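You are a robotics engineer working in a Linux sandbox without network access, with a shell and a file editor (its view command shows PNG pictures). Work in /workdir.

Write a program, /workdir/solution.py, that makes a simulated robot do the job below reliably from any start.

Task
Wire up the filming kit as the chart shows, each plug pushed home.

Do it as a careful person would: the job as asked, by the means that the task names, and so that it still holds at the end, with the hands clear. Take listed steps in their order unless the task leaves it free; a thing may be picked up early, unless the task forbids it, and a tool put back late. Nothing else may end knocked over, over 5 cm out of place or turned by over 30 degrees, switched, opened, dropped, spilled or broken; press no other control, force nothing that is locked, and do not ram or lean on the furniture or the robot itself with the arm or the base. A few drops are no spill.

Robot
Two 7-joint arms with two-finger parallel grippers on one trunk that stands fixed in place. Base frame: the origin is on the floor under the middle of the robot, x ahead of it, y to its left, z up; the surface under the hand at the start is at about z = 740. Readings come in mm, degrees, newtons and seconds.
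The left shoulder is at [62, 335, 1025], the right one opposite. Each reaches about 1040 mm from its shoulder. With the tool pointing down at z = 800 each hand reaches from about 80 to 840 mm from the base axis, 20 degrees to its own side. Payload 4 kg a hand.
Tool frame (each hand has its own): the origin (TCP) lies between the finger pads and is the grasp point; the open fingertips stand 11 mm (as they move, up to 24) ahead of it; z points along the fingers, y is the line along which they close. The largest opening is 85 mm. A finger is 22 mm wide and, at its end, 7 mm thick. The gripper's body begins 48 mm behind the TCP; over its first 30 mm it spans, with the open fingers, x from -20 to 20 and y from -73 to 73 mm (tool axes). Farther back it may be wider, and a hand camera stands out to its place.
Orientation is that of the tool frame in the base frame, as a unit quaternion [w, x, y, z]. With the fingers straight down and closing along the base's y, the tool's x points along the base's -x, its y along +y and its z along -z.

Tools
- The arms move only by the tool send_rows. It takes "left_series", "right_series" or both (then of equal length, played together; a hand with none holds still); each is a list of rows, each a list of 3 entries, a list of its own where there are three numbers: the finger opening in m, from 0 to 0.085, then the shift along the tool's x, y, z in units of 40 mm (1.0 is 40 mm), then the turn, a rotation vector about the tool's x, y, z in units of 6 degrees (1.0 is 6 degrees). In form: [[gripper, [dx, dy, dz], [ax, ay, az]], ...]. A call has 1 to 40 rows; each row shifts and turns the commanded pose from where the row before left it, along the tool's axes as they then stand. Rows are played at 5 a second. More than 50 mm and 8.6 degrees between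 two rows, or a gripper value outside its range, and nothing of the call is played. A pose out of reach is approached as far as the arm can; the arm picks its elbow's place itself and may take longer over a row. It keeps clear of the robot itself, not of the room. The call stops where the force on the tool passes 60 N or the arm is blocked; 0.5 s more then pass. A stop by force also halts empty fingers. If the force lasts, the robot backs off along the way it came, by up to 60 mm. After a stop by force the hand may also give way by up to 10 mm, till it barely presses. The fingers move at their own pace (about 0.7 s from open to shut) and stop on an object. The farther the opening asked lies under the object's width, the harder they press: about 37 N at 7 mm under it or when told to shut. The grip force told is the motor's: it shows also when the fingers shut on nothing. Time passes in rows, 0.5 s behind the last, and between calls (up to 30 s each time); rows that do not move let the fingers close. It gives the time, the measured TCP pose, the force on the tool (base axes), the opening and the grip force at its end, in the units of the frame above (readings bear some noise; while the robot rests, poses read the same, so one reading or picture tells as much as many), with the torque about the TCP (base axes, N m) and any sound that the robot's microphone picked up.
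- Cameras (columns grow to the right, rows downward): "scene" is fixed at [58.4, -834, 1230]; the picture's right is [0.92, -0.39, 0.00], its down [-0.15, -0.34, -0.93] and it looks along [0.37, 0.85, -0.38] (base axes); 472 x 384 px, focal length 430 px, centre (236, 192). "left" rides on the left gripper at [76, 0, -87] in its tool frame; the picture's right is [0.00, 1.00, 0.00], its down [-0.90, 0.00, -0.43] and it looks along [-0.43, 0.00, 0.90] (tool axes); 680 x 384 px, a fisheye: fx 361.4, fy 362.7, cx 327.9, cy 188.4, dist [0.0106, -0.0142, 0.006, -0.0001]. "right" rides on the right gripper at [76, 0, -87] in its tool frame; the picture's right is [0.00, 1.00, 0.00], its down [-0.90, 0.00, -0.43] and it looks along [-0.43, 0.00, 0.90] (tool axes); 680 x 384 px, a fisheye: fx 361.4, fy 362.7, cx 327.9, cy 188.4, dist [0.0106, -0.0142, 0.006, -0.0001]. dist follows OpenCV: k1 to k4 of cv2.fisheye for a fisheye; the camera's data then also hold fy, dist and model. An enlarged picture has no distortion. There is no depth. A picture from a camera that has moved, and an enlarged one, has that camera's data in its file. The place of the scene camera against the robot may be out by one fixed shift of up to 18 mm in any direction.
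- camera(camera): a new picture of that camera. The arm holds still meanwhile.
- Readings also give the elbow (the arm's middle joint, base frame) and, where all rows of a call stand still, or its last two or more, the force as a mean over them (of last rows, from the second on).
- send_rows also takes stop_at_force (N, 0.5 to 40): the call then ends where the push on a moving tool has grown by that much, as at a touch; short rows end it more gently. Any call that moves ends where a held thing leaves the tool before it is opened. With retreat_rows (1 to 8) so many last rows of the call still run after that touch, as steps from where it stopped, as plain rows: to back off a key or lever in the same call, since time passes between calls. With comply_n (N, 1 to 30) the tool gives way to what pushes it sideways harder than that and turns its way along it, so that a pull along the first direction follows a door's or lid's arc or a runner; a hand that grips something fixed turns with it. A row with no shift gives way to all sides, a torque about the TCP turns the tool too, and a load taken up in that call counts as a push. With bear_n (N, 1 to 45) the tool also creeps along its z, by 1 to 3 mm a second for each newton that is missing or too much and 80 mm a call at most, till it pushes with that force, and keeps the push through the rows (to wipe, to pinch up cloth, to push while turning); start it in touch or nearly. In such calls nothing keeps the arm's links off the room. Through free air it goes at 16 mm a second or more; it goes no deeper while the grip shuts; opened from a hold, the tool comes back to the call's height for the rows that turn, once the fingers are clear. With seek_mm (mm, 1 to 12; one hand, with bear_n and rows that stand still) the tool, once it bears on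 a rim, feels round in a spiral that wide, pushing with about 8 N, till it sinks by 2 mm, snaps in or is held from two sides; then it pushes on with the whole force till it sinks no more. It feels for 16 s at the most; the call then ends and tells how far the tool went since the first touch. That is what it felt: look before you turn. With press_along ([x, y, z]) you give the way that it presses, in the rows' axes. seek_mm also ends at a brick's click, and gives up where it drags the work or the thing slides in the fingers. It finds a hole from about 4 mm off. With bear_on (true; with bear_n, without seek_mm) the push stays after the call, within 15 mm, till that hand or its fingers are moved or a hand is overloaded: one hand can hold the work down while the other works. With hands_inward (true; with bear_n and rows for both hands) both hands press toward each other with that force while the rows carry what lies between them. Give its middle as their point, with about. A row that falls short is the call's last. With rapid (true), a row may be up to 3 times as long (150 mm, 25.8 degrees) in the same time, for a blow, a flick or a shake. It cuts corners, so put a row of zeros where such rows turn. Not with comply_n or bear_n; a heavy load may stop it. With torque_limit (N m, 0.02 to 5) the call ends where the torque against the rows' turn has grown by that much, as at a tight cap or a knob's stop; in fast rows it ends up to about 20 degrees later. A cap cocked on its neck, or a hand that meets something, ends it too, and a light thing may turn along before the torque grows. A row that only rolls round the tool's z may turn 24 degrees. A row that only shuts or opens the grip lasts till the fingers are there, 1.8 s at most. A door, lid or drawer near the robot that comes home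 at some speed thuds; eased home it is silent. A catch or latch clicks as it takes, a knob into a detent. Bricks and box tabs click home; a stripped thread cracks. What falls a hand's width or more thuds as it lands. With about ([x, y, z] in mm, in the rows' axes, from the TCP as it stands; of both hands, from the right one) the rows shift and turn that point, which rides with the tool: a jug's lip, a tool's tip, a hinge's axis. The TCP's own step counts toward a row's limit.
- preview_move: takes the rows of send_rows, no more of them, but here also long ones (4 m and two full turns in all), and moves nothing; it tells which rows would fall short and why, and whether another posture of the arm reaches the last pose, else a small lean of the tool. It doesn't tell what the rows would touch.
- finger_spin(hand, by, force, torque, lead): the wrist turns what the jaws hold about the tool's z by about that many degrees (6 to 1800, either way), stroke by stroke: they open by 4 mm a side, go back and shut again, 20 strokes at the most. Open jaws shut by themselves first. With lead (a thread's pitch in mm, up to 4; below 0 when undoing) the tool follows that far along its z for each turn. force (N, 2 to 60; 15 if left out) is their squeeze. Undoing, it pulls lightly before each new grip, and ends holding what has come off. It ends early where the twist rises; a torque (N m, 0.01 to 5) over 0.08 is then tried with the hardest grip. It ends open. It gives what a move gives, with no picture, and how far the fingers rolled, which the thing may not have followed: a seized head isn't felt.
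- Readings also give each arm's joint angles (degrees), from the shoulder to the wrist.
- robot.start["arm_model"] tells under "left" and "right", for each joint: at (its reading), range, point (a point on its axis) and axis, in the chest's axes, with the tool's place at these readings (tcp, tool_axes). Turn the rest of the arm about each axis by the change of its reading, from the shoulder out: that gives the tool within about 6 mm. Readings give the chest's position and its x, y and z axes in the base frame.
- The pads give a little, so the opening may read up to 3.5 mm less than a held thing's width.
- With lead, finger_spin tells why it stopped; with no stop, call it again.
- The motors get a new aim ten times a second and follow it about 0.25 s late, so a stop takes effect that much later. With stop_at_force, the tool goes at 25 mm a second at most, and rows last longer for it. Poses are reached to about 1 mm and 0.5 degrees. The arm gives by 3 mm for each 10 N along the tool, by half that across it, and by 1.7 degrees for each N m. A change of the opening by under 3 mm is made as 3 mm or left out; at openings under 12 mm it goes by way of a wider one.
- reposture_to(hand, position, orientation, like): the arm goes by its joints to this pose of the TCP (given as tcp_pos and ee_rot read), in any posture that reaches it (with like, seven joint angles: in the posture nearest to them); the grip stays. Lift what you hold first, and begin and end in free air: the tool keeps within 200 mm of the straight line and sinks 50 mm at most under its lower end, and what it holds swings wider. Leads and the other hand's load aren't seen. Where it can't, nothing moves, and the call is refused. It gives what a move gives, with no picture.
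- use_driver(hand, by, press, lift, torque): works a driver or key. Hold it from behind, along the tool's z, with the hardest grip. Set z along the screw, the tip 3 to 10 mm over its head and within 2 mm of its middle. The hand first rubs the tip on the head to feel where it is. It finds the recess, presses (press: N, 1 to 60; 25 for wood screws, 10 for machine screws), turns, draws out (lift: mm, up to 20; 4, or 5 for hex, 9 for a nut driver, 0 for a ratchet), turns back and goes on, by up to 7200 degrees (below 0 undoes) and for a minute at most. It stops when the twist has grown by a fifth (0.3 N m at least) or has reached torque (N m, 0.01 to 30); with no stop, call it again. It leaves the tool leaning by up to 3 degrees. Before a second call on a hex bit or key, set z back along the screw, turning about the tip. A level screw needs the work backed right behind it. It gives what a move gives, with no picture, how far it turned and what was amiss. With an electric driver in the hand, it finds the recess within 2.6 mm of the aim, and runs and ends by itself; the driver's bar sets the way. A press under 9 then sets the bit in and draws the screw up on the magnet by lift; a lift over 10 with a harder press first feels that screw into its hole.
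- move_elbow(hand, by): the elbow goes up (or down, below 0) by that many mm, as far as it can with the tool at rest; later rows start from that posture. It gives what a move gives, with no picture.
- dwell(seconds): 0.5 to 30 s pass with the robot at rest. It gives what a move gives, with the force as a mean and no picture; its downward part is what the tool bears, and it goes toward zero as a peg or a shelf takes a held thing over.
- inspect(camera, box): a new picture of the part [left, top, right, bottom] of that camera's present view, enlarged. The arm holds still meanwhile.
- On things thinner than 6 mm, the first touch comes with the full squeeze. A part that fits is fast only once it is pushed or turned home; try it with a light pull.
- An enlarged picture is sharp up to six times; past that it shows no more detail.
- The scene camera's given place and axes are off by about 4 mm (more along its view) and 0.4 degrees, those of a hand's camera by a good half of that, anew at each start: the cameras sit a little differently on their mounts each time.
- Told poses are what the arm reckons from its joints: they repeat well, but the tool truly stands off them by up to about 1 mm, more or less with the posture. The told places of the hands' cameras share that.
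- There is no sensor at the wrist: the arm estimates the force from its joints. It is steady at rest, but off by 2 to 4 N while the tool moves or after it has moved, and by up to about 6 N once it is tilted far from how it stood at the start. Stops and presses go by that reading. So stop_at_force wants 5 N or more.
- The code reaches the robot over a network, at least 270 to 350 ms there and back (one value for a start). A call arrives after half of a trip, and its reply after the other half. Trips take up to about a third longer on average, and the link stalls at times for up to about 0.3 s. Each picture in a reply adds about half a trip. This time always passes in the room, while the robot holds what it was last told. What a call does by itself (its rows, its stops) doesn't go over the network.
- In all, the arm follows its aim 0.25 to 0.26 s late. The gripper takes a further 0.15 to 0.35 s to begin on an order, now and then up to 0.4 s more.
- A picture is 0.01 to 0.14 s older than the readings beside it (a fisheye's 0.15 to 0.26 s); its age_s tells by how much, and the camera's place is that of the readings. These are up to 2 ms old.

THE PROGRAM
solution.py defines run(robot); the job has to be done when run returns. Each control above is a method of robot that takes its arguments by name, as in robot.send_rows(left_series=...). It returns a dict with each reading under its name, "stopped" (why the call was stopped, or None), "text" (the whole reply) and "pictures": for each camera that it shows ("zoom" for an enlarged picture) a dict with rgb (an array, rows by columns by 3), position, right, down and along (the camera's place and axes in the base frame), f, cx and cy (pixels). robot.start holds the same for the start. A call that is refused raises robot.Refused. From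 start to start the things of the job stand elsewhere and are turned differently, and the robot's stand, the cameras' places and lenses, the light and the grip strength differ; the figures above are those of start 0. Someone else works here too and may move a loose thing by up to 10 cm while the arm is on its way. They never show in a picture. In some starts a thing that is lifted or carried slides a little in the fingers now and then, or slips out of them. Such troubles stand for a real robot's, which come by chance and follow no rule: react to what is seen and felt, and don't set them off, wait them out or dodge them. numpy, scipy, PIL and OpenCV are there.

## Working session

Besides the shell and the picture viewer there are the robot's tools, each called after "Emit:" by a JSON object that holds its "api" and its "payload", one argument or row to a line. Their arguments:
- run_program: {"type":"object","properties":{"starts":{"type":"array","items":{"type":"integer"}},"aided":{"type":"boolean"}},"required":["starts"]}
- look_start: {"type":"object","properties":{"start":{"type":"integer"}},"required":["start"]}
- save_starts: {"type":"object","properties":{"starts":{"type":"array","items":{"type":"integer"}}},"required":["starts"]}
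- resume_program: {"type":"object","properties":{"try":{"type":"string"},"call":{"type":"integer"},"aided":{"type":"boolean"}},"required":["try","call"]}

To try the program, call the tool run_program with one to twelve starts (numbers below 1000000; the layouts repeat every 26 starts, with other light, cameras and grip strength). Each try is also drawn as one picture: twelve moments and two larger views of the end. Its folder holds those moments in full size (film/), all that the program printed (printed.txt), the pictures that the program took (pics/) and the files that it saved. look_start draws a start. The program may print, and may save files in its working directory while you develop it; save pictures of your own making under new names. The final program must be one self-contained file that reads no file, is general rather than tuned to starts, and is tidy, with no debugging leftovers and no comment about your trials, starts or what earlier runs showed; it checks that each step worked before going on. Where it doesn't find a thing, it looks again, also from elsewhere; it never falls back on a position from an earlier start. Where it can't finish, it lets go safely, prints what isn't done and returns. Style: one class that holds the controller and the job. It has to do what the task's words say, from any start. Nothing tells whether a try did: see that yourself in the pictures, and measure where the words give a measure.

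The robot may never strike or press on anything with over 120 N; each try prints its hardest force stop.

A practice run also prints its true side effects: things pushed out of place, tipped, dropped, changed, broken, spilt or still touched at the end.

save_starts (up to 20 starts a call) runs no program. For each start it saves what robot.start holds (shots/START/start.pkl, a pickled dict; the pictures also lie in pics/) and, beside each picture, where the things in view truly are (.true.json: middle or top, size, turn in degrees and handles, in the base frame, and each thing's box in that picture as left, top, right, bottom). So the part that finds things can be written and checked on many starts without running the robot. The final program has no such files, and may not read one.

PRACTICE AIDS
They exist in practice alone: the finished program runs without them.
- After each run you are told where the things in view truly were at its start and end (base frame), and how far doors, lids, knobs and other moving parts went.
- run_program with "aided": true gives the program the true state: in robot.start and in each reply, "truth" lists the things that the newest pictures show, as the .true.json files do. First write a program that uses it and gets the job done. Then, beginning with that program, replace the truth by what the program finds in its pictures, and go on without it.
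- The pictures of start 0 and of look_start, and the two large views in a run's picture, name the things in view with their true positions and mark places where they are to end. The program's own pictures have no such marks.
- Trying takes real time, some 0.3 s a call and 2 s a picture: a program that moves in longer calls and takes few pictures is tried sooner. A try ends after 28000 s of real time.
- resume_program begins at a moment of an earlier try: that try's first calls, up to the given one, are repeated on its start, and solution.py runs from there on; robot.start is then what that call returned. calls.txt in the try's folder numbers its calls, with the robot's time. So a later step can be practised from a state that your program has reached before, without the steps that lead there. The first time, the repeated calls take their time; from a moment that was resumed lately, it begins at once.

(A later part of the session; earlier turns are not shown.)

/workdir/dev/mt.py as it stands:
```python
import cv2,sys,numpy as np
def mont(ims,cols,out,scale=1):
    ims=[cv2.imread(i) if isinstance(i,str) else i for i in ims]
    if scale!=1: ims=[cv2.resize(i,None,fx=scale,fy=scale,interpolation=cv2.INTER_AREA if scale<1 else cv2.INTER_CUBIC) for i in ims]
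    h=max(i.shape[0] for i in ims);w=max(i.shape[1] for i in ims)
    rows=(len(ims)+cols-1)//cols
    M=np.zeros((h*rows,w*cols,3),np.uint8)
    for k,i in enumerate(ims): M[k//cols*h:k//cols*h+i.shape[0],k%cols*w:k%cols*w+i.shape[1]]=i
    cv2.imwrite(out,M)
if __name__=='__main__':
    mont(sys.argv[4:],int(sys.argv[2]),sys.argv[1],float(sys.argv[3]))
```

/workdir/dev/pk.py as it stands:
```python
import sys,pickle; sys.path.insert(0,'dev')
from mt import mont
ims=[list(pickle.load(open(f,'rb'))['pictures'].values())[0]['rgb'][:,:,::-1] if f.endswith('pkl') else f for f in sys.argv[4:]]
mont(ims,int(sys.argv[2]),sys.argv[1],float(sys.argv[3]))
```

Emit:
{"api": "run_program", "payload": {
  "starts": [1,4],
  "aided": true
}}

```text
start 1: the program ran to its end; ended at 85 s after 45 calls; force stops 0; side effects: none; picture: runs/007_start1/film.png
truly, at the start (base frame, mm): red lead middle [398.0, -186.0, 743.0]; red plug middle [394.0, -48.0, 746.0], turned -11.0 degrees; red plug middle [453.0, -59.0, 746.0], turned -11.0 degrees; white lead middle [524.0, 217.0, 743.0]; white plug middle [506.0, 81.0, 744.0], turned -175.0 degrees; white plug middle [565.0, 86.0, 744.0], turned -175.0 degrees; blue lead middle [408.0, 163.0, 743.0]; blue plug middle [392.0, 26.0, 746.0], turned -174.0 degrees; blue plug middle [452.0, 32.0, 746.0], turned -174.0 degrees; yellow lead middle [552.0, -205.0, 743.0]; yellow plug middle [524.0, -67.0, 746.0], turned -1.0 degrees; yellow plug middle [584.0, -68.0, 746.0], turned -1.0 degrees
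truly, at the end (base frame, mm): red lead middle [398.0, -186.0, 743.0]; red plug middle [394.0, -48.0, 746.0], turned -11.0 degrees; red plug middle [453.0, -59.0, 746.0], turned -11.0 degrees; white lead middle [524.0, 217.0, 743.0]; white plug middle [506.0, 81.0, 744.0], turned -175.0 degrees; white plug middle [565.0, 86.0, 744.0], turned -175.0 degrees; blue lead middle [408.0, 163.0, 743.0]; blue plug middle [392.0, 26.0, 746.0], turned -174.0 degrees; blue plug middle [452.0, 32.0, 746.0], turned -174.0 degrees; yellow lead middle [552.0, -205.0, 743.0]; yellow plug middle [524.0, -67.0, 746.0], turned -1.0 degrees; yellow plug middle [584.0, -68.0, 746.0], turned -1.0 degrees
.] []
43.3 right go [ 537.5 -166.8 1090. ] err [-0.2  0.1 -0.4] [0.1 0.  0.1] F [1.1, 0.3, 1.0] w 85.2 0.1 [  -2.   46.  -57.   46. -150. -112.  -38.] []
46.5 right go [ 507.5 -166.8  950. ] err [-0.6 -0.2 -0.3] [ 0.  -0.   0.1] F [1.2, 1.3, -0.4] w 85.2 0.0 [  -6.   56.  -56.   60. -153. -102.  -41.] []
51.0 right go [ 400. -330. 1100.] err [-0.1 -0.4  0.2] [-0.  -0.1  0.2] F [-0.1, -0.2, -0.3] w 85.2 0.1 [ -91.   13. -104.   99. -165.  -74.  -15.] []
54.5 left go [506.  81. 980.] err [-0.3 -0.3 -0.4] [ 0.1  0.2 -0. ] F [0.5, 0.7, -0.3] w 40.5 0.2 [ -18.   48.  -78.   86. -139.  -70.   25.] []
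56.4 left go [505.6  86.  829. ] err [-0.1 -0.4 -0.2] [0.1 0.3 0. ] F [0.7, -0.3, -0.6] w 40.5 0.1 [ -16.   58.  -66.   98. -127.  -52.   19.] []
58.8 left go [506.  81. 980.] err [-0.2  0.3  0.6] [0.1 0.1 0.1] F [1.7, 0.2, -1.3] w 40.5 0.0 [ -18.   48.  -78.   86. -140.  -70.   26.] []
60.5 left go [392.  26. 980.] err [-1.2  0.1 -0.1] [ 0.   0.1 -0.1] F [1.3, 0.4, -0.9] w 40.5 0.2 [ -14.   40.  -80.  101. -142.  -61.    9.] []
62.2 left go [391.5  31.  831. ] err [-0.6 -1.  -0.5] [-0.1  0.2 -0.1] F [1.3, 0.4, -0.3] w 40.5 0.0 [  -5.   48.  -62.  114. -125.  -39.   -2.] []
64.4 left go [392.  26. 980.] err [-0.5  0.1 -0.3] [ 0.   0.1 -0.1] F [1.6, -1.4, -2.5] w 40.5 0.1 [ -14.   39.  -80.  101. -143.  -60.   10.] []
67.5 left go [ 400.  330. 1100.] err [0.5 0.2 0.4] [-0.2 -0.1  0.2] F [1.9, 0.6, -0.8] w 40.5 0.0 [ -84.   19. -105.   99. -158.  -77.  -24.] []
70.3 right go [394. -48. 980.] err [-0.2  0.3 -0.3] [-0.1  0.1  0.4] F [2.0, 1.1, 2.1] w 40.0 0.0 [ -18.   38.  -82.  103. -142.  -60.    6.] []
72.0 right go [393.  -52.9 831. ] err [-0.3  0.3  0.1] [0.1 0.  0.1] F [2.2, 0.7, 1.6] w 40.0 0.1 [  -8.   46.  -62.  117. -124.  -37.   -6.] []
74.3 right go [394. -48. 980.] err [-0.5  0.   0.6] [ 0.1 -0.1  0.1] F [-0.7, -0.2, 0.6] w 40.0 0.0 [ -18.   37.  -81.  104. -143.  -59.    6.] []
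76.0 right go [524. -67. 980.] err [-0.2  0.6 -0.6] [-0.1  0.4 -0. ] F [3.1, 0.8, 1.2] w 40.0 0.1 [ -14.   51.  -77.   80. -138.  -74.   30.] []
77.8 right go [523.9 -72.  831. ] err [-0.6 -0.3 -0.9] [-0.   0.1  0. ] F [1.5, -0.6, 1.7] w 40.0 0.1 [ -14.   61.  -68.   93. -127.  -55.   25.] []
80.8 right go [524. -67. 980.] err [ 0.2 -1.  -0.7] [-0.  -0.  -0.1] F [2.6, -0.8, 1.1] w 40.0 0.0 [ -15.   51.  -77.   81. -139.  -73.   30.] []
84.8 right go [ 400. -330. 1100.] err [-0.5  0.2  0. ] [-0.1  0.2 -0.2] F [1.0, 0.0, -1.0] w 40.0 0.0 [ -84.   18. -105.   99. -159.  -76.  -23.] []

start 4: the program ran to its end; ended at 86 s after 45 calls; force stops 0; side effects: none; picture: runs/007_start4/film.png
truly, at the start (base frame, mm): red lead middle [227.0, -324.0, 743.0]; red plug middle [237.0, -186.0, 746.0], turned -17.0 degrees; red plug middle [295.0, -203.0, 746.0], turned -17.0 degrees; white lead middle [357.0, 116.0, 743.0]; white plug middle [322.0, -17.0, 744.0], turned 178.0 degrees; white plug middle [382.0, -19.0, 744.0], turned 178.0 degrees; blue lead middle [461.0, 173.0, 744.0]; blue plug middle [406.0, 61.0, 746.0], turned 149.0 degrees; blue plug middle [457.0, 30.0, 746.0], turned 149.0 degrees; yellow lead middle [434.0, -315.0, 743.0]; yellow plug middle [365.0, -200.0, 746.0], turned 28.0 degrees; yellow plug middle [418.0, -171.0, 746.0], turned 28.0 degrees; wiring chart middle [706.0, -120.0, 873.0], turned -72.0 degrees
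truly, at the end (base frame, mm): red lead middle [227.0, -324.0, 743.0]; red plug middle [237.0, -186.0, 746.0], turned -17.0 degrees; red plug middle [295.0, -203.0, 746.0], turned -17.0 degrees; white lead middle [357.0, 116.0, 743.0]; white plug middle [322.0, -17.0, 744.0], turned 178.0 degrees; white plug middle [382.0, -19.0, 744.0], turned 178.0 degrees; blue lead middle [461.0, 173.0, 744.0]; blue plug middle [406.0, 61.0, 746.0], turned 149.0 degrees; blue plug middle [457.0, 30.0, 746.0], turned 149.0 degrees; yellow lead middle [434.0, -315.0, 743.0]; yellow plug middle [365.0, -200.0, 746.0], turned 28.0 degrees; yellow plug middle [418.0, -171.0, 746.0], turned 28.0 degrees
.4 -265.8 1090. ] err [ 0.1 -0.2 -0.5] [0.  0.1 0.3] F [0.6, 0.7, -0.7] w 85.2 0.0 [ -39.   29.  -78.   85. -159.  -98.  -38.] []
46.5 right go [ 356.4 -265.8  950. ] err [-0.3  0.2 -0.8] [-0.2  0.1  0. ] F [1.5, -1.1, 1.5] w 85.2 0.2 [ -32.   43.  -68.   99. -156.  -87.  -44.] []
50.0 right go [ 400. -330. 1100.] err [-0.4  0.   0.9] [-0.  -0.3  0.1] F [0.8, 0.8, -0.2] w 85.2 0.1 [ -82.   21. -107.  100. -155.  -78.  -27.] []
54.0 left go [322. -17. 980.] err [-0.5  0.4  0.2] [0.1 0.3 0.2] F [-0.9, 0.2, 0.6] w 40.0 0.0 [  -6.   43.  -88.  104. -136.  -64.   -0.] []
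55.6 left go [322.2 -12.  829. ] err [-0.6  1.1  0.6] [0.1 0.4 0.1] F [0.6, -0.9, -0.7] w 40.0 0.0 [   1.   52.  -69.  117. -117.  -43.  -13.] []
58.5 left go [322. -17. 980.] err [ 0.  -0.4  0.1] [-0.   0.3  0.2] F [1.2, -0.1, 0.7] w 40.0 0.0 [  -6.   43.  -88.  104. -136.  -64.    0.] []
60.4 left go [406.  61. 980.] err [-0.3  0.1 -0.4] [ 0.1  0.1 -0.2] F [-0.7, -1.2, -0.7] w 40.0 0.0 [ -16.   57.  -95.   93. -133.  -82.   42.] []
62.1 left go [408.6  65.3 831. ] err [-1.3 -0.6  0. ] [ 0.   0.2 -0.2] F [0.5, 0.1, 1.6] w 40.0 0.0 [ -15.   69.  -84.  105. -119.  -67.   37.] []
64.3 left go [406.  61. 980.] err [-0.1  0.1  0. ] [ 0.1 -0.1 -0.2] F [-0.3, -2.2, -0.6] w 40.0 0.0 [ -16.   57.  -95.   93. -133.  -82.   42.] []
68.4 left go [ 400.  330. 1100.] err [0.5 0.2 0.4] [ 0.   0.  -0.2] F [1.0, -1.6, -0.7] w 40.0 0.1 [ -81.   22. -106.   99. -154.  -78.  -28.] []
71.2 right go [ 237. -186.  980.] err [-0.5  0.3  0. ] [-0.1 -0.1  0.2] F [1.6, -0.2, -0.9] w 40.0 0.0 [ -65.   36. -126.  133. -149.  -58.   -4.] []
73.3 right go [ 235.5 -190.8  831. ] err [ 1.2  1.8 60.7] [-0.2  0.4 -0. ] F [0.9, -0.1, -1.3] w 40.0 0.1 [ -58.   23.  -99.  145. -150.  -30.    8.] []
75.7 right go [ 237. -186.  980.] err [ 1.7  1.8 61.6] [-0.1  0.   0. ] F [1.4, 0.6, -1.2] w 40.0 0.0 [ -76.   33. -135.  123. -159.  -67.    6.] []
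77.7 right go [ 365. -200.  980.] err [ 1.3  2.7 60.3] [-0.2  0.1  0.3] F [0.5, 0.7, -1.0] w 40.0 0.0 [ -43.   49. -107.  100. -145.  -86.   52.] []
79.3 right go [ 367.3 -204.4  831. ] err [ 0.3  2.7 60.6] [-0.2 -0.  -0. ] F [0.4, -1.2, -0.9] w 40.0 0.1 [ -40.   58.  -92.  117. -131.  -68.   47.] []
81.6 right go [ 365. -200.  980.] err [ 0.7  2.4 61.2] [-0.1 -0.1 -0.1] F [1.2, 1.1, -1.5] w 40.0 0.1 [ -43.   49. -107.  100. -146.  -86.   52.] []
85.4 right go [ 400. -330. 1100.] err [ 1.5  2.8 61.3] [0.  0.2 0. ] F [0.1, 0.8, -1.2] w 40.0 0.0 [ -83.   17. -106.   88. -160.  -88.  -22.] []
```

```bash
cd /workdir; d=$(ls -d runs/* | tail -1); echo $d; grep FACE runs/*/printed.txt; python3 dev/pk.py v/a.png 4 0.62 $d/{surveyz_left,over_left,overw_left,overz_left,fing_left,fingl_left,hover_white,hover_red}.pkl
```

```text
runs/007_start4
runs/007_start1/printed.txt:FACE 647.4523698577423 53.224873697683904 18
runs/007_start4/printed.txt:FACE 496.4386548754751 -45.82290372111635 13
```

View /workdir/v/a.png

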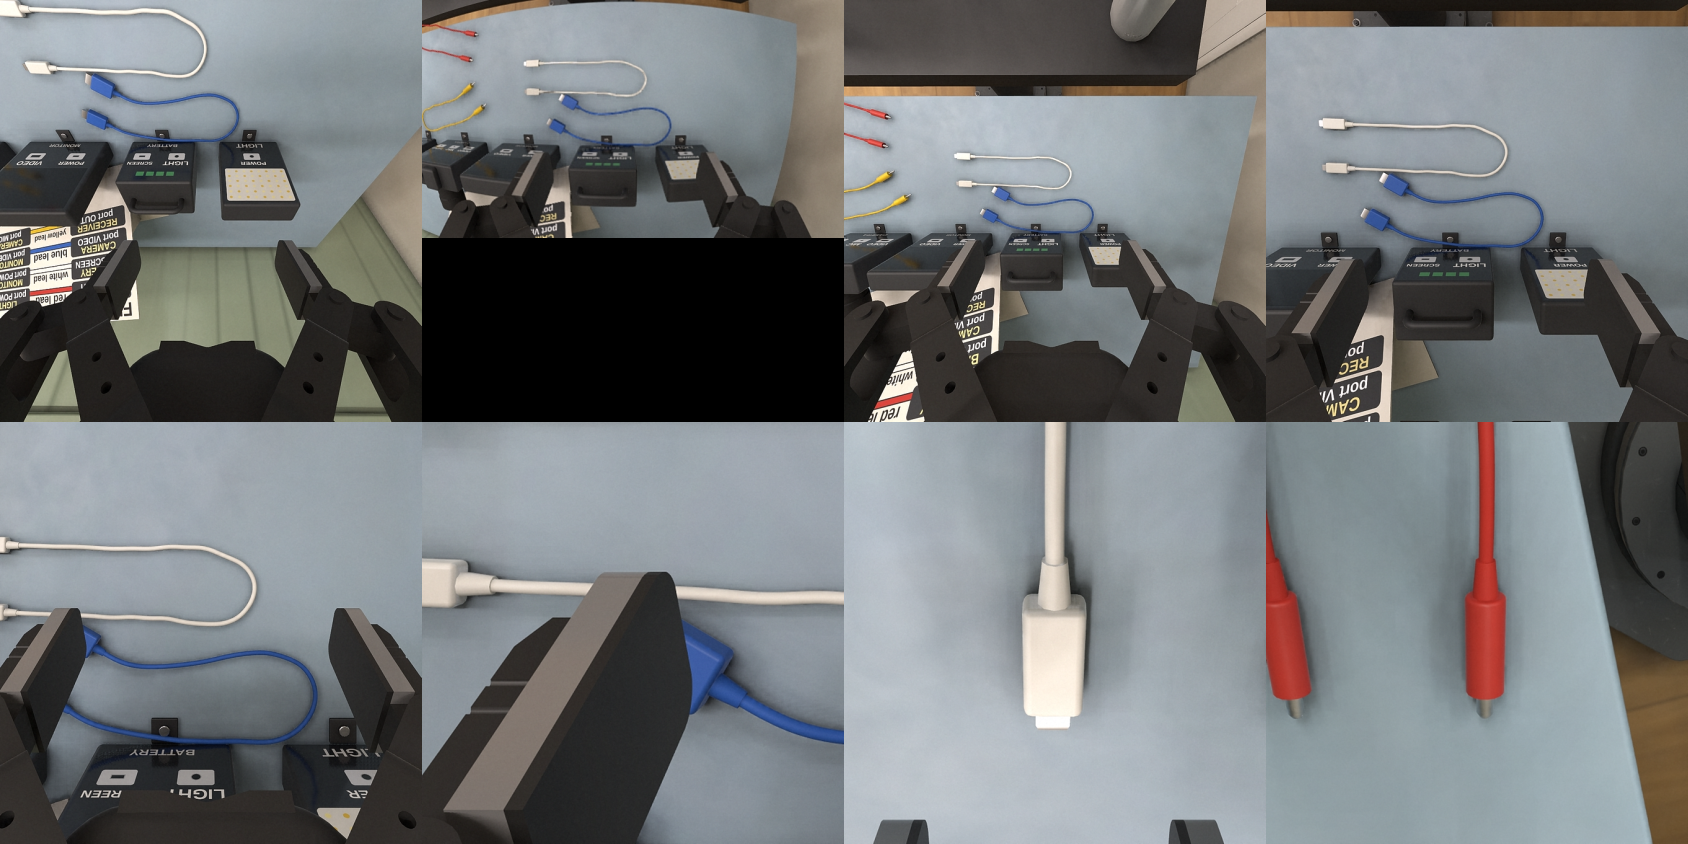

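```bash
cd /workdir; (echo "import builtins
def print(*a,**k):
    with open('log.txt','a') as f: builtins.print(*a,file=f,**k)"; cat dev/vis.py dev/base.py dev/ex5.py) > solution.py
```

```text
(no output)
```

Emit:
{"api": "run_program", "payload": {
  "starts": [0,2,3,6,7,9,11,12,15,17,19,25],
  "aided": true
}}

```text
start 0: the program ran to its end; ended at 88 s after 45 calls; force stops 0; side effects: none; picture: runs/008_start0/film.png
truly, at the start (base frame, mm): red lead middle [367.0, -380.0, 744.0]; red plug middle [259.0, -297.0, 746.0], turned 43.0 degrees; red plug middle [295.0, -263.0, 746.0], turned 37.0 degrees; white lead middle [388.0, 201.0, 744.0]; white plug middle [289.0, 108.0, 744.0], turned 150.0 degrees; white plug middle [341.0, 71.0, 745.0], turned 148.0 degrees; blue lead middle [392.0, 130.0, 744.0]; blue plug middle [383.0, -9.0, 746.0], turned -170.0 degrees; blue plug middle [443.0, 2.0, 746.0], turned -173.0 degrees; yellow lead middle [417.0, -354.0, 744.0]; yellow plug middle [402.0, -214.0, 746.0], turned -5.0 degrees; yellow plug middle [461.0, -221.0, 746.0], turned -7.0 degrees; wiring chart middle [769.0, -164.0, 873.0], turned -94.0 degrees
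truly, at the end (base frame, mm): red lead middle [367.0, -380.0, 744.0]; red plug middle [259.0, -297.0, 746.0], turned 43.0 degrees; red plug middle [295.0, -263.0, 746.0], turned 37.0 degrees; white lead middle [388.0, 201.0, 744.0]; white plug middle [289.0, 108.0, 744.0], turned 150.0 degrees; white plug middle [341.0, 71.0, 745.0], turned 148.0 degrees; blue lead middle [392.0, 130.0, 744.0]; blue plug middle [383.0, -9.0, 746.0], turned -170.0 degrees; blue plug middle [443.0, 2.0, 746.0], turned -173.0 degrees; yellow lead middle [417.0, -354.0, 744.0]; yellow plug middle [402.0, -214.0, 746.0], turned -5.0 degrees; yellow plug middle [461.0, -221.0, 746.0], turned -7.0 degrees

start 2: the program ran to its end; ended at 84 s after 45 calls; force stops 0; side effects: none; picture: runs/008_start2/film.png
truly, at the start (base frame, mm): red lead middle [518.0, -379.0, 743.0]; red plug middle [492.0, -243.0, 746.0], turned -2.0 degrees; red plug middle [553.0, -245.0, 746.0], turned -2.0 degrees; white lead middle [419.0, 167.0, 743.0]; white plug middle [400.0, 63.0, 744.0], turned 147.0 degrees; white plug middle [450.0, 30.0, 744.0], turned 147.0 degrees; blue lead middle [534.0, 243.0, 743.0]; blue plug middle [451.0, 142.0, 746.0], turned 142.0 degrees; blue plug middle [498.0, 105.0, 746.0], turned 142.0 degrees; yellow lead middle [512.0, -155.0, 744.0]; yellow plug middle [463.0, -39.0, 746.0], turned 10.0 degrees; yellow plug middle [522.0, -28.0, 746.0], turned 10.0 degrees
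truly, at the end (base frame, mm): red lead middle [518.0, -379.0, 743.0]; red plug middle [492.0, -243.0, 746.0], turned -2.0 degrees; red plug middle [553.0, -245.0, 746.0], turned -2.0 degrees; white lead middle [419.0, 167.0, 743.0]; white plug middle [400.0, 63.0, 744.0], turned 147.0 degrees; white plug middle [450.0, 30.0, 744.0], turned 147.0 degrees; blue lead middle [534.0, 243.0, 743.0]; blue plug middle [451.0, 142.0, 746.0], turned 142.0 degrees; blue plug middle [498.0, 105.0, 746.0], turned 142.0 degrees; yellow lead middle [512.0, -155.0, 744.0]; yellow plug middle [463.0, -39.0, 746.0], turned 10.0 degrees; yellow plug middle [522.0, -28.0, 746.0], turned 10.0 degrees

start 3: the program ran to its end; ended at 79 s after 45 calls; force stops 0; side effects: none; picture: runs/008_start3/film.png
truly, at the start (base frame, mm): red lead middle [356.0, -254.0, 744.0]; red plug middle [257.0, -157.0, 746.0], turned 35.0 degrees; red plug middle [308.0, -124.0, 746.0], turned 32.0 degrees; white lead middle [369.0, 236.0, 743.0]; white plug middle [329.0, 103.0, 744.0], turned 176.0 degrees; white plug middle [390.0, 104.0, 745.0], turned 174.0 degrees; blue lead middle [394.0, 98.0, 743.0]; blue plug middle [394.0, -41.0, 746.0], turned -167.0 degrees; blue plug middle [452.0, -28.0, 746.0], turned -167.0 degrees; yellow lead middle [344.0, -283.0, 745.0]; yellow plug middle [390.0, -150.0, 746.0], turned -31.0 degrees; yellow plug middle [440.0, -181.0, 746.0], turned -39.0 degrees
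truly, at the end (base frame, mm): red lead middle [356.0, -254.0, 744.0]; red plug middle [257.0, -157.0, 746.0], turned 35.0 degrees; red plug middle [308.0, -124.0, 746.0], turned 32.0 degrees; white lead middle [369.0, 236.0, 743.0]; white plug middle [329.0, 103.0, 744.0], turned 176.0 degrees; white plug middle [390.0, 104.0, 745.0], turned 174.0 degrees; blue lead middle [394.0, 98.0, 743.0]; blue plug middle [394.0, -41.0, 746.0], turned -167.0 degrees; blue plug middle [452.0, -28.0, 746.0], turned -167.0 degrees; yellow lead middle [344.0, -283.0, 745.0]; yellow plug middle [390.0, -150.0, 746.0], turned -31.0 degrees; yellow plug middle [440.0, -181.0, 746.0], turned -39.0 degrees

start 6: the program ran to its end; ended at 80 s after 45 calls; force stops 0; side effects: none; picture: runs/008_start6/film.png
truly, at the start (base frame, mm): red lead middle [355.0, -349.0, 743.0]; red plug middle [332.0, -212.0, 746.0], turned -3.0 degrees; red plug middle [393.0, -216.0, 746.0], turned -3.0 degrees; white lead middle [438.0, 152.0, 743.0]; white plug middle [364.0, 41.0, 744.0], turned 155.0 degrees; white plug middle [418.0, 16.0, 744.0], turned 155.0 degrees; blue lead middle [281.0, 234.0, 743.0]; blue plug middle [290.0, 96.0, 746.0], turned -164.0 degrees; blue plug middle [347.0, 113.0, 746.0], turned -164.0 degrees; yellow lead middle [352.0, -194.0, 743.0]; yellow plug middle [372.0, -55.0, 746.0], turned -21.0 degrees; yellow plug middle [429.0, -76.0, 746.0], turned -20.0 degrees; wiring chart middle [690.0, -120.0, 873.0], turned -89.0 degrees
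truly, at the end (base frame, mm): red lead middle [355.0, -349.0, 743.0]; red plug middle [332.0, -212.0, 746.0], turned -3.0 degrees; red plug middle [393.0, -216.0, 746.0], turned -3.0 degrees; white lead middle [438.0, 152.0, 743.0]; white plug middle [364.0, 41.0, 744.0], turned 155.0 degrees; white plug middle [418.0, 16.0, 744.0], turned 155.0 degrees; blue lead middle [281.0, 234.0, 743.0]; blue plug middle [290.0, 96.0, 746.0], turned -164.0 degrees; blue plug middle [347.0, 113.0, 746.0], turned -164.0 degrees; yellow lead middle [352.0, -194.0, 743.0]; yellow plug middle [372.0, -55.0, 746.0], turned -21.0 degrees; yellow plug middle [429.0, -76.0, 746.0], turned -20.0 degrees; wiring chart middle [690.0, -120.0, 873.0], turned -89.0 degrees

start 7: the program ran to its end; ended at 86 s after 45 calls; force stops 0; side effects: none; picture: runs/008_start7/film.png
truly, at the start (base frame, mm): red lead middle [312.0, -125.0, 743.0]; red plug middle [262.0, 4.0, 746.0], turned 9.0 degrees; red plug middle [322.0, 13.0, 746.0], turned 9.0 degrees; white lead middle [234.0, 215.0, 743.0]; white plug middle [249.0, 79.0, 744.0], turned -161.0 degrees; white plug middle [306.0, 99.0, 744.0], turned -161.0 degrees; blue lead middle [395.0, 233.0, 743.0]; blue plug middle [361.0, 99.0, 746.0], turned 179.0 degrees; blue plug middle [421.0, 97.0, 746.0], turned 179.0 degrees; yellow lead middle [435.0, -320.0, 743.0]; yellow plug middle [386.0, -188.0, 746.0], turned 9.0 degrees; yellow plug middle [446.0, -179.0, 746.0], turned 9.0 degrees; wiring chart middle [779.0, 33.0, 873.0], turned -88.0 degrees
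truly, at the end (base frame, mm): red lead middle [312.0, -125.0, 743.0]; red plug middle [262.0, 4.0, 746.0], turned 9.0 degrees; red plug middle [322.0, 13.0, 746.0], turned 9.0 degrees; white lead middle [234.0, 215.0, 743.0]; white plug middle [249.0, 79.0, 744.0], turned -161.0 degrees; white plug middle [306.0, 99.0, 744.0], turned -161.0 degrees; blue lead middle [395.0, 233.0, 743.0]; blue plug middle [361.0, 99.0, 746.0], turned 179.0 degrees; blue plug middle [421.0, 97.0, 746.0], turned 179.0 degrees; yellow lead middle [435.0, -320.0, 743.0]; yellow plug middle [386.0, -188.0, 746.0], turned 9.0 degrees; yellow plug middle [446.0, -179.0, 746.0], turned 9.0 degrees

start 9: the program ran to its end; ended at 80 s after 45 calls; force stops 0; side effects: none; picture: runs/008_start9/film.png
truly, at the start (base frame, mm): red lead middle [419.0, -267.0, 743.0]; red plug middle [443.0, -131.0, 746.0], turned -22.0 degrees; red plug middle [498.0, -154.0, 746.0], turned -22.0 degrees; white lead middle [344.0, 255.0, 743.0]; white plug middle [330.0, 119.0, 744.0], turned -173.0 degrees; white plug middle [390.0, 126.0, 744.0], turned -173.0 degrees; blue lead middle [423.0, 268.0, 743.0]; blue plug middle [432.0, 130.0, 746.0], turned -164.0 degrees; blue plug middle [489.0, 146.0, 746.0], turned -164.0 degrees; yellow lead middle [519.0, -144.0, 743.0]; yellow plug middle [478.0, -34.0, 746.0], turned 36.0 degrees; yellow plug middle [527.0, 2.0, 746.0], turned 36.0 degrees
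truly, at the end (base frame, mm): red lead middle [419.0, -267.0, 743.0]; red plug middle [443.0, -131.0, 746.0], turned -22.0 degrees; red plug middle [498.0, -154.0, 746.0], turned -22.0 degrees; white lead middle [344.0, 255.0, 743.0]; white plug middle [330.0, 119.0, 744.0], turned -173.0 degrees; white plug middle [390.0, 126.0, 744.0], turned -173.0 degrees; blue lead middle [423.0, 268.0, 743.0]; blue plug middle [432.0, 130.0, 746.0], turned -164.0 degrees; blue plug middle [489.0, 146.0, 746.0], turned -164.0 degrees; yellow lead middle [519.0, -144.0, 743.0]; yellow plug middle [478.0, -34.0, 746.0], turned 36.0 degrees; yellow plug middle [527.0, 2.0, 746.0], turned 36.0 degrees

start 11: the program ran to its end; ended at 80 s after 41 calls; force stops 0; side effects: none; picture: runs/008_start11/film.png
truly, at the start (base frame, mm): red lead middle [337.0, -201.0, 743.0]; red plug middle [331.0, -63.0, 746.0], turned -10.0 degrees; red plug middle [391.0, -73.0, 746.0], turned -10.0 degrees; white lead middle [405.0, 156.0, 743.0]; white plug middle [346.0, 32.0, 744.0], turned 167.0 degrees; white plug middle [405.0, 19.0, 744.0], turned 167.0 degrees; blue lead middle [542.0, 221.0, 743.0]; blue plug middle [466.0, 106.0, 746.0], turned 159.0 degrees; blue plug middle [522.0, 85.0, 746.0], turned 159.0 degrees; yellow lead middle [525.0, -199.0, 743.0]; yellow plug middle [531.0, -59.0, 746.0], turned -15.0 degrees; yellow plug middle [589.0, -74.0, 746.0], turned -15.0 degrees
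truly, at the end (base frame, mm): red lead middle [337.0, -201.0, 743.0]; red plug middle [331.0, -63.0, 746.0], turned -10.0 degrees; red plug middle [391.0, -73.0, 746.0], turned -10.0 degrees; white lead middle [405.0, 156.0, 743.0]; white plug middle [346.0, 32.0, 744.0], turned 167.0 degrees; white plug middle [405.0, 19.0, 744.0], turned 167.0 degrees; blue lead middle [542.0, 221.0, 743.0]; blue plug middle [466.0, 106.0, 746.0], turned 159.0 degrees; blue plug middle [522.0, 85.0, 746.0], turned 159.0 degrees; yellow lead middle [525.0, -199.0, 743.0]; yellow plug middle [531.0, -59.0, 746.0], turned -15.0 degrees; yellow plug middle [589.0, -74.0, 746.0], turned -15.0 degrees

start 12: the program ran to its end; ended at 79 s after 45 calls; force stops 0; side effects: none; picture: runs/008_start12/film.png
truly, at the start (base frame, mm): red lead middle [248.0, -143.0, 743.0]; red plug middle [243.0, -5.0, 746.0], turned -10.0 degrees; red plug middle [302.0, -16.0, 746.0], turned -10.0 degrees; white lead middle [234.0, 350.0, 743.0]; white plug middle [247.0, 210.0, 744.0], turned -163.0 degrees; white plug middle [294.0, 234.0, 744.0], turned -168.0 degrees; blue lead middle [337.0, 295.0, 744.0]; blue plug middle [390.0, 169.0, 746.0], turned -146.0 degrees; blue plug middle [439.0, 202.0, 746.0], turned -144.0 degrees; yellow lead middle [454.0, -248.0, 743.0]; yellow plug middle [396.0, -134.0, 746.0], turned 32.0 degrees; yellow plug middle [447.0, -103.0, 746.0], turned 32.0 degrees
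truly, at the end (base frame, mm): red lead middle [248.0, -143.0, 743.0]; red plug middle [243.0, -5.0, 746.0], turned -10.0 degrees; red plug middle [302.0, -16.0, 746.0], turned -10.0 degrees; white lead middle [234.0, 350.0, 743.0]; white plug middle [247.0, 210.0, 744.0], turned -163.0 degrees; white plug middle [294.0, 234.0, 744.0], turned -168.0 degrees; blue lead middle [337.0, 295.0, 744.0]; blue plug middle [390.0, 169.0, 746.0], turned -146.0 degrees; blue plug middle [439.0, 202.0, 746.0], turned -144.0 degrees; yellow lead middle [454.0, -248.0, 743.0]; yellow plug middle [396.0, -134.0, 746.0], turned 32.0 degrees; yellow plug middle [447.0, -103.0, 746.0], turned 32.0 degrees

start 15: the program ran to its end; ended at 82 s after 45 calls; force stops 0; side effects: none; picture: runs/008_start15/film.png
truly, at the start (base frame, mm): red lead middle [307.0, -14.0, 743.0]; red plug middle [318.0, 124.0, 746.0], turned -17.0 degrees; red plug middle [376.0, 107.0, 746.0], turned -17.0 degrees; white lead middle [365.0, 320.0, 743.0]; white plug middle [307.0, 195.0, 744.0], turned 168.0 degrees; white plug middle [365.0, 183.0, 744.0], turned 168.0 degrees; blue lead middle [444.0, 263.0, 743.0]; blue plug middle [421.0, 127.0, 746.0], turned -177.0 degrees; blue plug middle [481.0, 130.0, 746.0], turned -177.0 degrees; yellow lead middle [463.0, -94.0, 743.0]; yellow plug middle [399.0, 31.0, 746.0], turned 15.0 degrees; yellow plug middle [456.0, 47.0, 746.0], turned 15.0 degrees
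truly, at the end (base frame, mm): red lead middle [307.0, -14.0, 743.0]; red plug middle [318.0, 124.0, 746.0], turned -17.0 degrees; red plug middle [376.0, 107.0, 746.0], turned -17.0 degrees; white lead middle [365.0, 320.0, 743.0]; white plug middle [307.0, 195.0, 744.0], turned 168.0 degrees; white plug middle [365.0, 183.0, 744.0], turned 168.0 degrees; blue lead middle [444.0, 263.0, 743.0]; blue plug middle [421.0, 127.0, 746.0], turned -177.0 degrees; blue plug middle [481.0, 130.0, 746.0], turned -177.0 degrees; yellow lead middle [463.0, -94.0, 743.0]; yellow plug middle [399.0, 31.0, 746.0], turned 15.0 degrees; yellow plug middle [456.0, 47.0, 746.0], turned 15.0 degrees

start 17: the program ran to its end; ended at 82 s after 41 calls; force stops 0; side effects: none; picture: runs/008_start17/film.png
truly, at the start (base frame, mm): red lead middle [343.0, -66.0, 743.0]; red plug middle [320.0, 71.0, 746.0], turned -3.0 degrees; red plug middle [380.0, 68.0, 746.0], turned -3.0 degrees; white lead middle [333.0, 276.0, 743.0]; white plug middle [307.0, 141.0, 744.0], turned -178.0 degrees; white plug middle [367.0, 143.0, 744.0], turned -178.0 degrees; blue lead middle [497.0, 332.0, 743.0]; blue plug middle [474.0, 201.0, 746.0], turned 175.0 degrees; blue plug middle [534.0, 195.0, 746.0], turned 175.0 degrees; yellow lead middle [483.0, -109.0, 743.0]; yellow plug middle [451.0, 27.0, 746.0], turned 1.0 degrees; yellow plug middle [511.0, 28.0, 746.0], turned 1.0 degrees
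truly, at the end (base frame, mm): red lead middle [343.0, -66.0, 743.0]; red plug middle [320.0, 71.0, 746.0], turned -3.0 degrees; red plug middle [380.0, 68.0, 746.0], turned -3.0 degrees; white lead middle [333.0, 276.0, 743.0]; white plug middle [307.0, 141.0, 744.0], turned -178.0 degrees; white plug middle [367.0, 143.0, 744.0], turned -178.0 degrees; blue lead middle [497.0, 332.0, 743.0]; blue plug middle [474.0, 201.0, 746.0], turned 175.0 degrees; blue plug middle [534.0, 195.0, 746.0], turned 175.0 degrees; yellow lead middle [483.0, -109.0, 743.0]; yellow plug middle [451.0, 27.0, 746.0], turned 1.0 degrees; yellow plug middle [511.0, 28.0, 746.0], turned 1.0 degrees

start 19: the program ran to its end; ended at 87 s after 45 calls; force stops 0; side effects: none; picture: runs/008_start19/film.png
truly, at the start (base frame, mm): red lead middle [353.0, -281.0, 743.0]; red plug middle [362.0, -143.0, 746.0], turned -16.0 degrees; red plug middle [420.0, -160.0, 746.0], turned -16.0 degrees; white lead middle [456.0, 138.0, 743.0]; white plug middle [385.0, 21.0, 744.0], turned 161.0 degrees; white plug middle [442.0, 2.0, 744.0], turned 161.0 degrees; blue lead middle [520.0, 292.0, 743.0]; blue plug middle [471.0, 163.0, 746.0], turned 172.0 degrees; blue plug middle [530.0, 154.0, 746.0], turned 172.0 degrees; yellow lead middle [483.0, -195.0, 743.0]; yellow plug middle [486.0, -55.0, 746.0], turned -14.0 degrees; yellow plug middle [545.0, -69.0, 746.0], turned -14.0 degrees
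truly, at the end (base frame, mm): red lead middle [353.0, -281.0, 743.0]; red plug middle [362.0, -143.0, 746.0], turned -16.0 degrees; red plug middle [420.0, -160.0, 746.0], turned -16.0 degrees; white lead middle [456.0, 138.0, 743.0]; white plug middle [385.0, 21.0, 744.0], turned 161.0 degrees; white plug middle [442.0, 2.0, 744.0], turned 161.0 degrees; blue lead middle [520.0, 292.0, 743.0]; blue plug middle [471.0, 163.0, 746.0], turned 172.0 degrees; blue plug middle [530.0, 154.0, 746.0], turned 172.0 degrees; yellow lead middle [483.0, -195.0, 743.0]; yellow plug middle [486.0, -55.0, 746.0], turned -14.0 degrees; yellow plug middle [545.0, -69.0, 746.0], turned -14.0 degrees

start 25: the program ran to its end; ended at 91 s after 45 calls; force stops 0; side effects: none; picture: runs/008_start25/film.png
truly, at the start (base frame, mm): red lead middle [507.0, -265.0, 747.0]; red plug middle [471.0, -134.0, 746.0], turned 4.0 degrees; red plug middle [532.0, -130.0, 746.0], turned 4.0 degrees; white lead middle [484.0, 96.0, 743.0]; white plug middle [390.0, -4.0, 744.0], turned 153.0 degrees; white plug middle [443.0, -33.0, 744.0], turned 150.0 degrees; blue lead middle [510.0, 146.0, 745.0]; blue plug middle [508.0, 5.0, 746.0], turned -165.0 degrees; blue plug middle [569.0, 23.0, 746.0], turned -170.0 degrees; yellow lead middle [450.0, -333.0, 743.0]; yellow plug middle [500.0, -202.0, 746.0], turned -33.0 degrees; yellow plug middle [550.0, -235.0, 746.0], turned -33.0 degrees
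truly, at the end (base frame, mm): red lead middle [507.0, -265.0, 747.0]; red plug middle [471.0, -134.0, 746.0], turned 4.0 degrees; red plug middle [532.0, -130.0, 746.0], turned 4.0 degrees; white lead middle [484.0, 96.0, 743.0]; white plug middle [390.0, -4.0, 744.0], turned 153.0 degrees; white plug middle [443.0, -33.0, 744.0], turned 150.0 degrees; blue lead middle [510.0, 146.0, 745.0]; blue plug middle [508.0, 5.0, 746.0], turned -165.0 degrees; blue plug middle [569.0, 23.0, 746.0], turned -170.0 degrees; yellow lead middle [450.0, -333.0, 743.0]; yellow plug middle [500.0, -202.0, 746.0], turned -33.0 degrees; yellow plug middle [550.0, -235.0, 746.0], turned -33.0 degrees
```

```bash
cd /workdir; grep FACE runs/*/log.txt
```

```text
runs/008_start0/log.txt:FACE 497.7334835147069 -96.30965760113753 11
runs/008_start11/log.txt:FACE 594.5411823325713 6.7880626839310025 17
runs/008_start12/log.txt:FACE 502.44085474638325 103.1511076268814 11
runs/008_start15/log.txt:FACE 550.1351448596782 101.60574999290577 12
runs/008_start17/log.txt:FACE 545.856641426715 101.47418364753584 13
runs/008_start19/log.txt:FACE 600.2484212167792 2.7231997989063075 15
runs/008_start2/log.txt:FACE 600.835608837004 10.462646932675 17
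runs/008_start25/log.txt:FACE 647.8535626099169 -94.06058369068944 17
runs/008_start3/log.txt:FACE 499.52812746944727 -93.90576153450573 11
runs/008_start6/log.txt:FACE 496.9998486567057 4.560650170387305 11
runs/008_start7/log.txt:FACE 498.96822929692485 5.5439950891739045 11
runs/008_start9/log.txt:FACE 597.7034626640849 52.34513103004366 16
```

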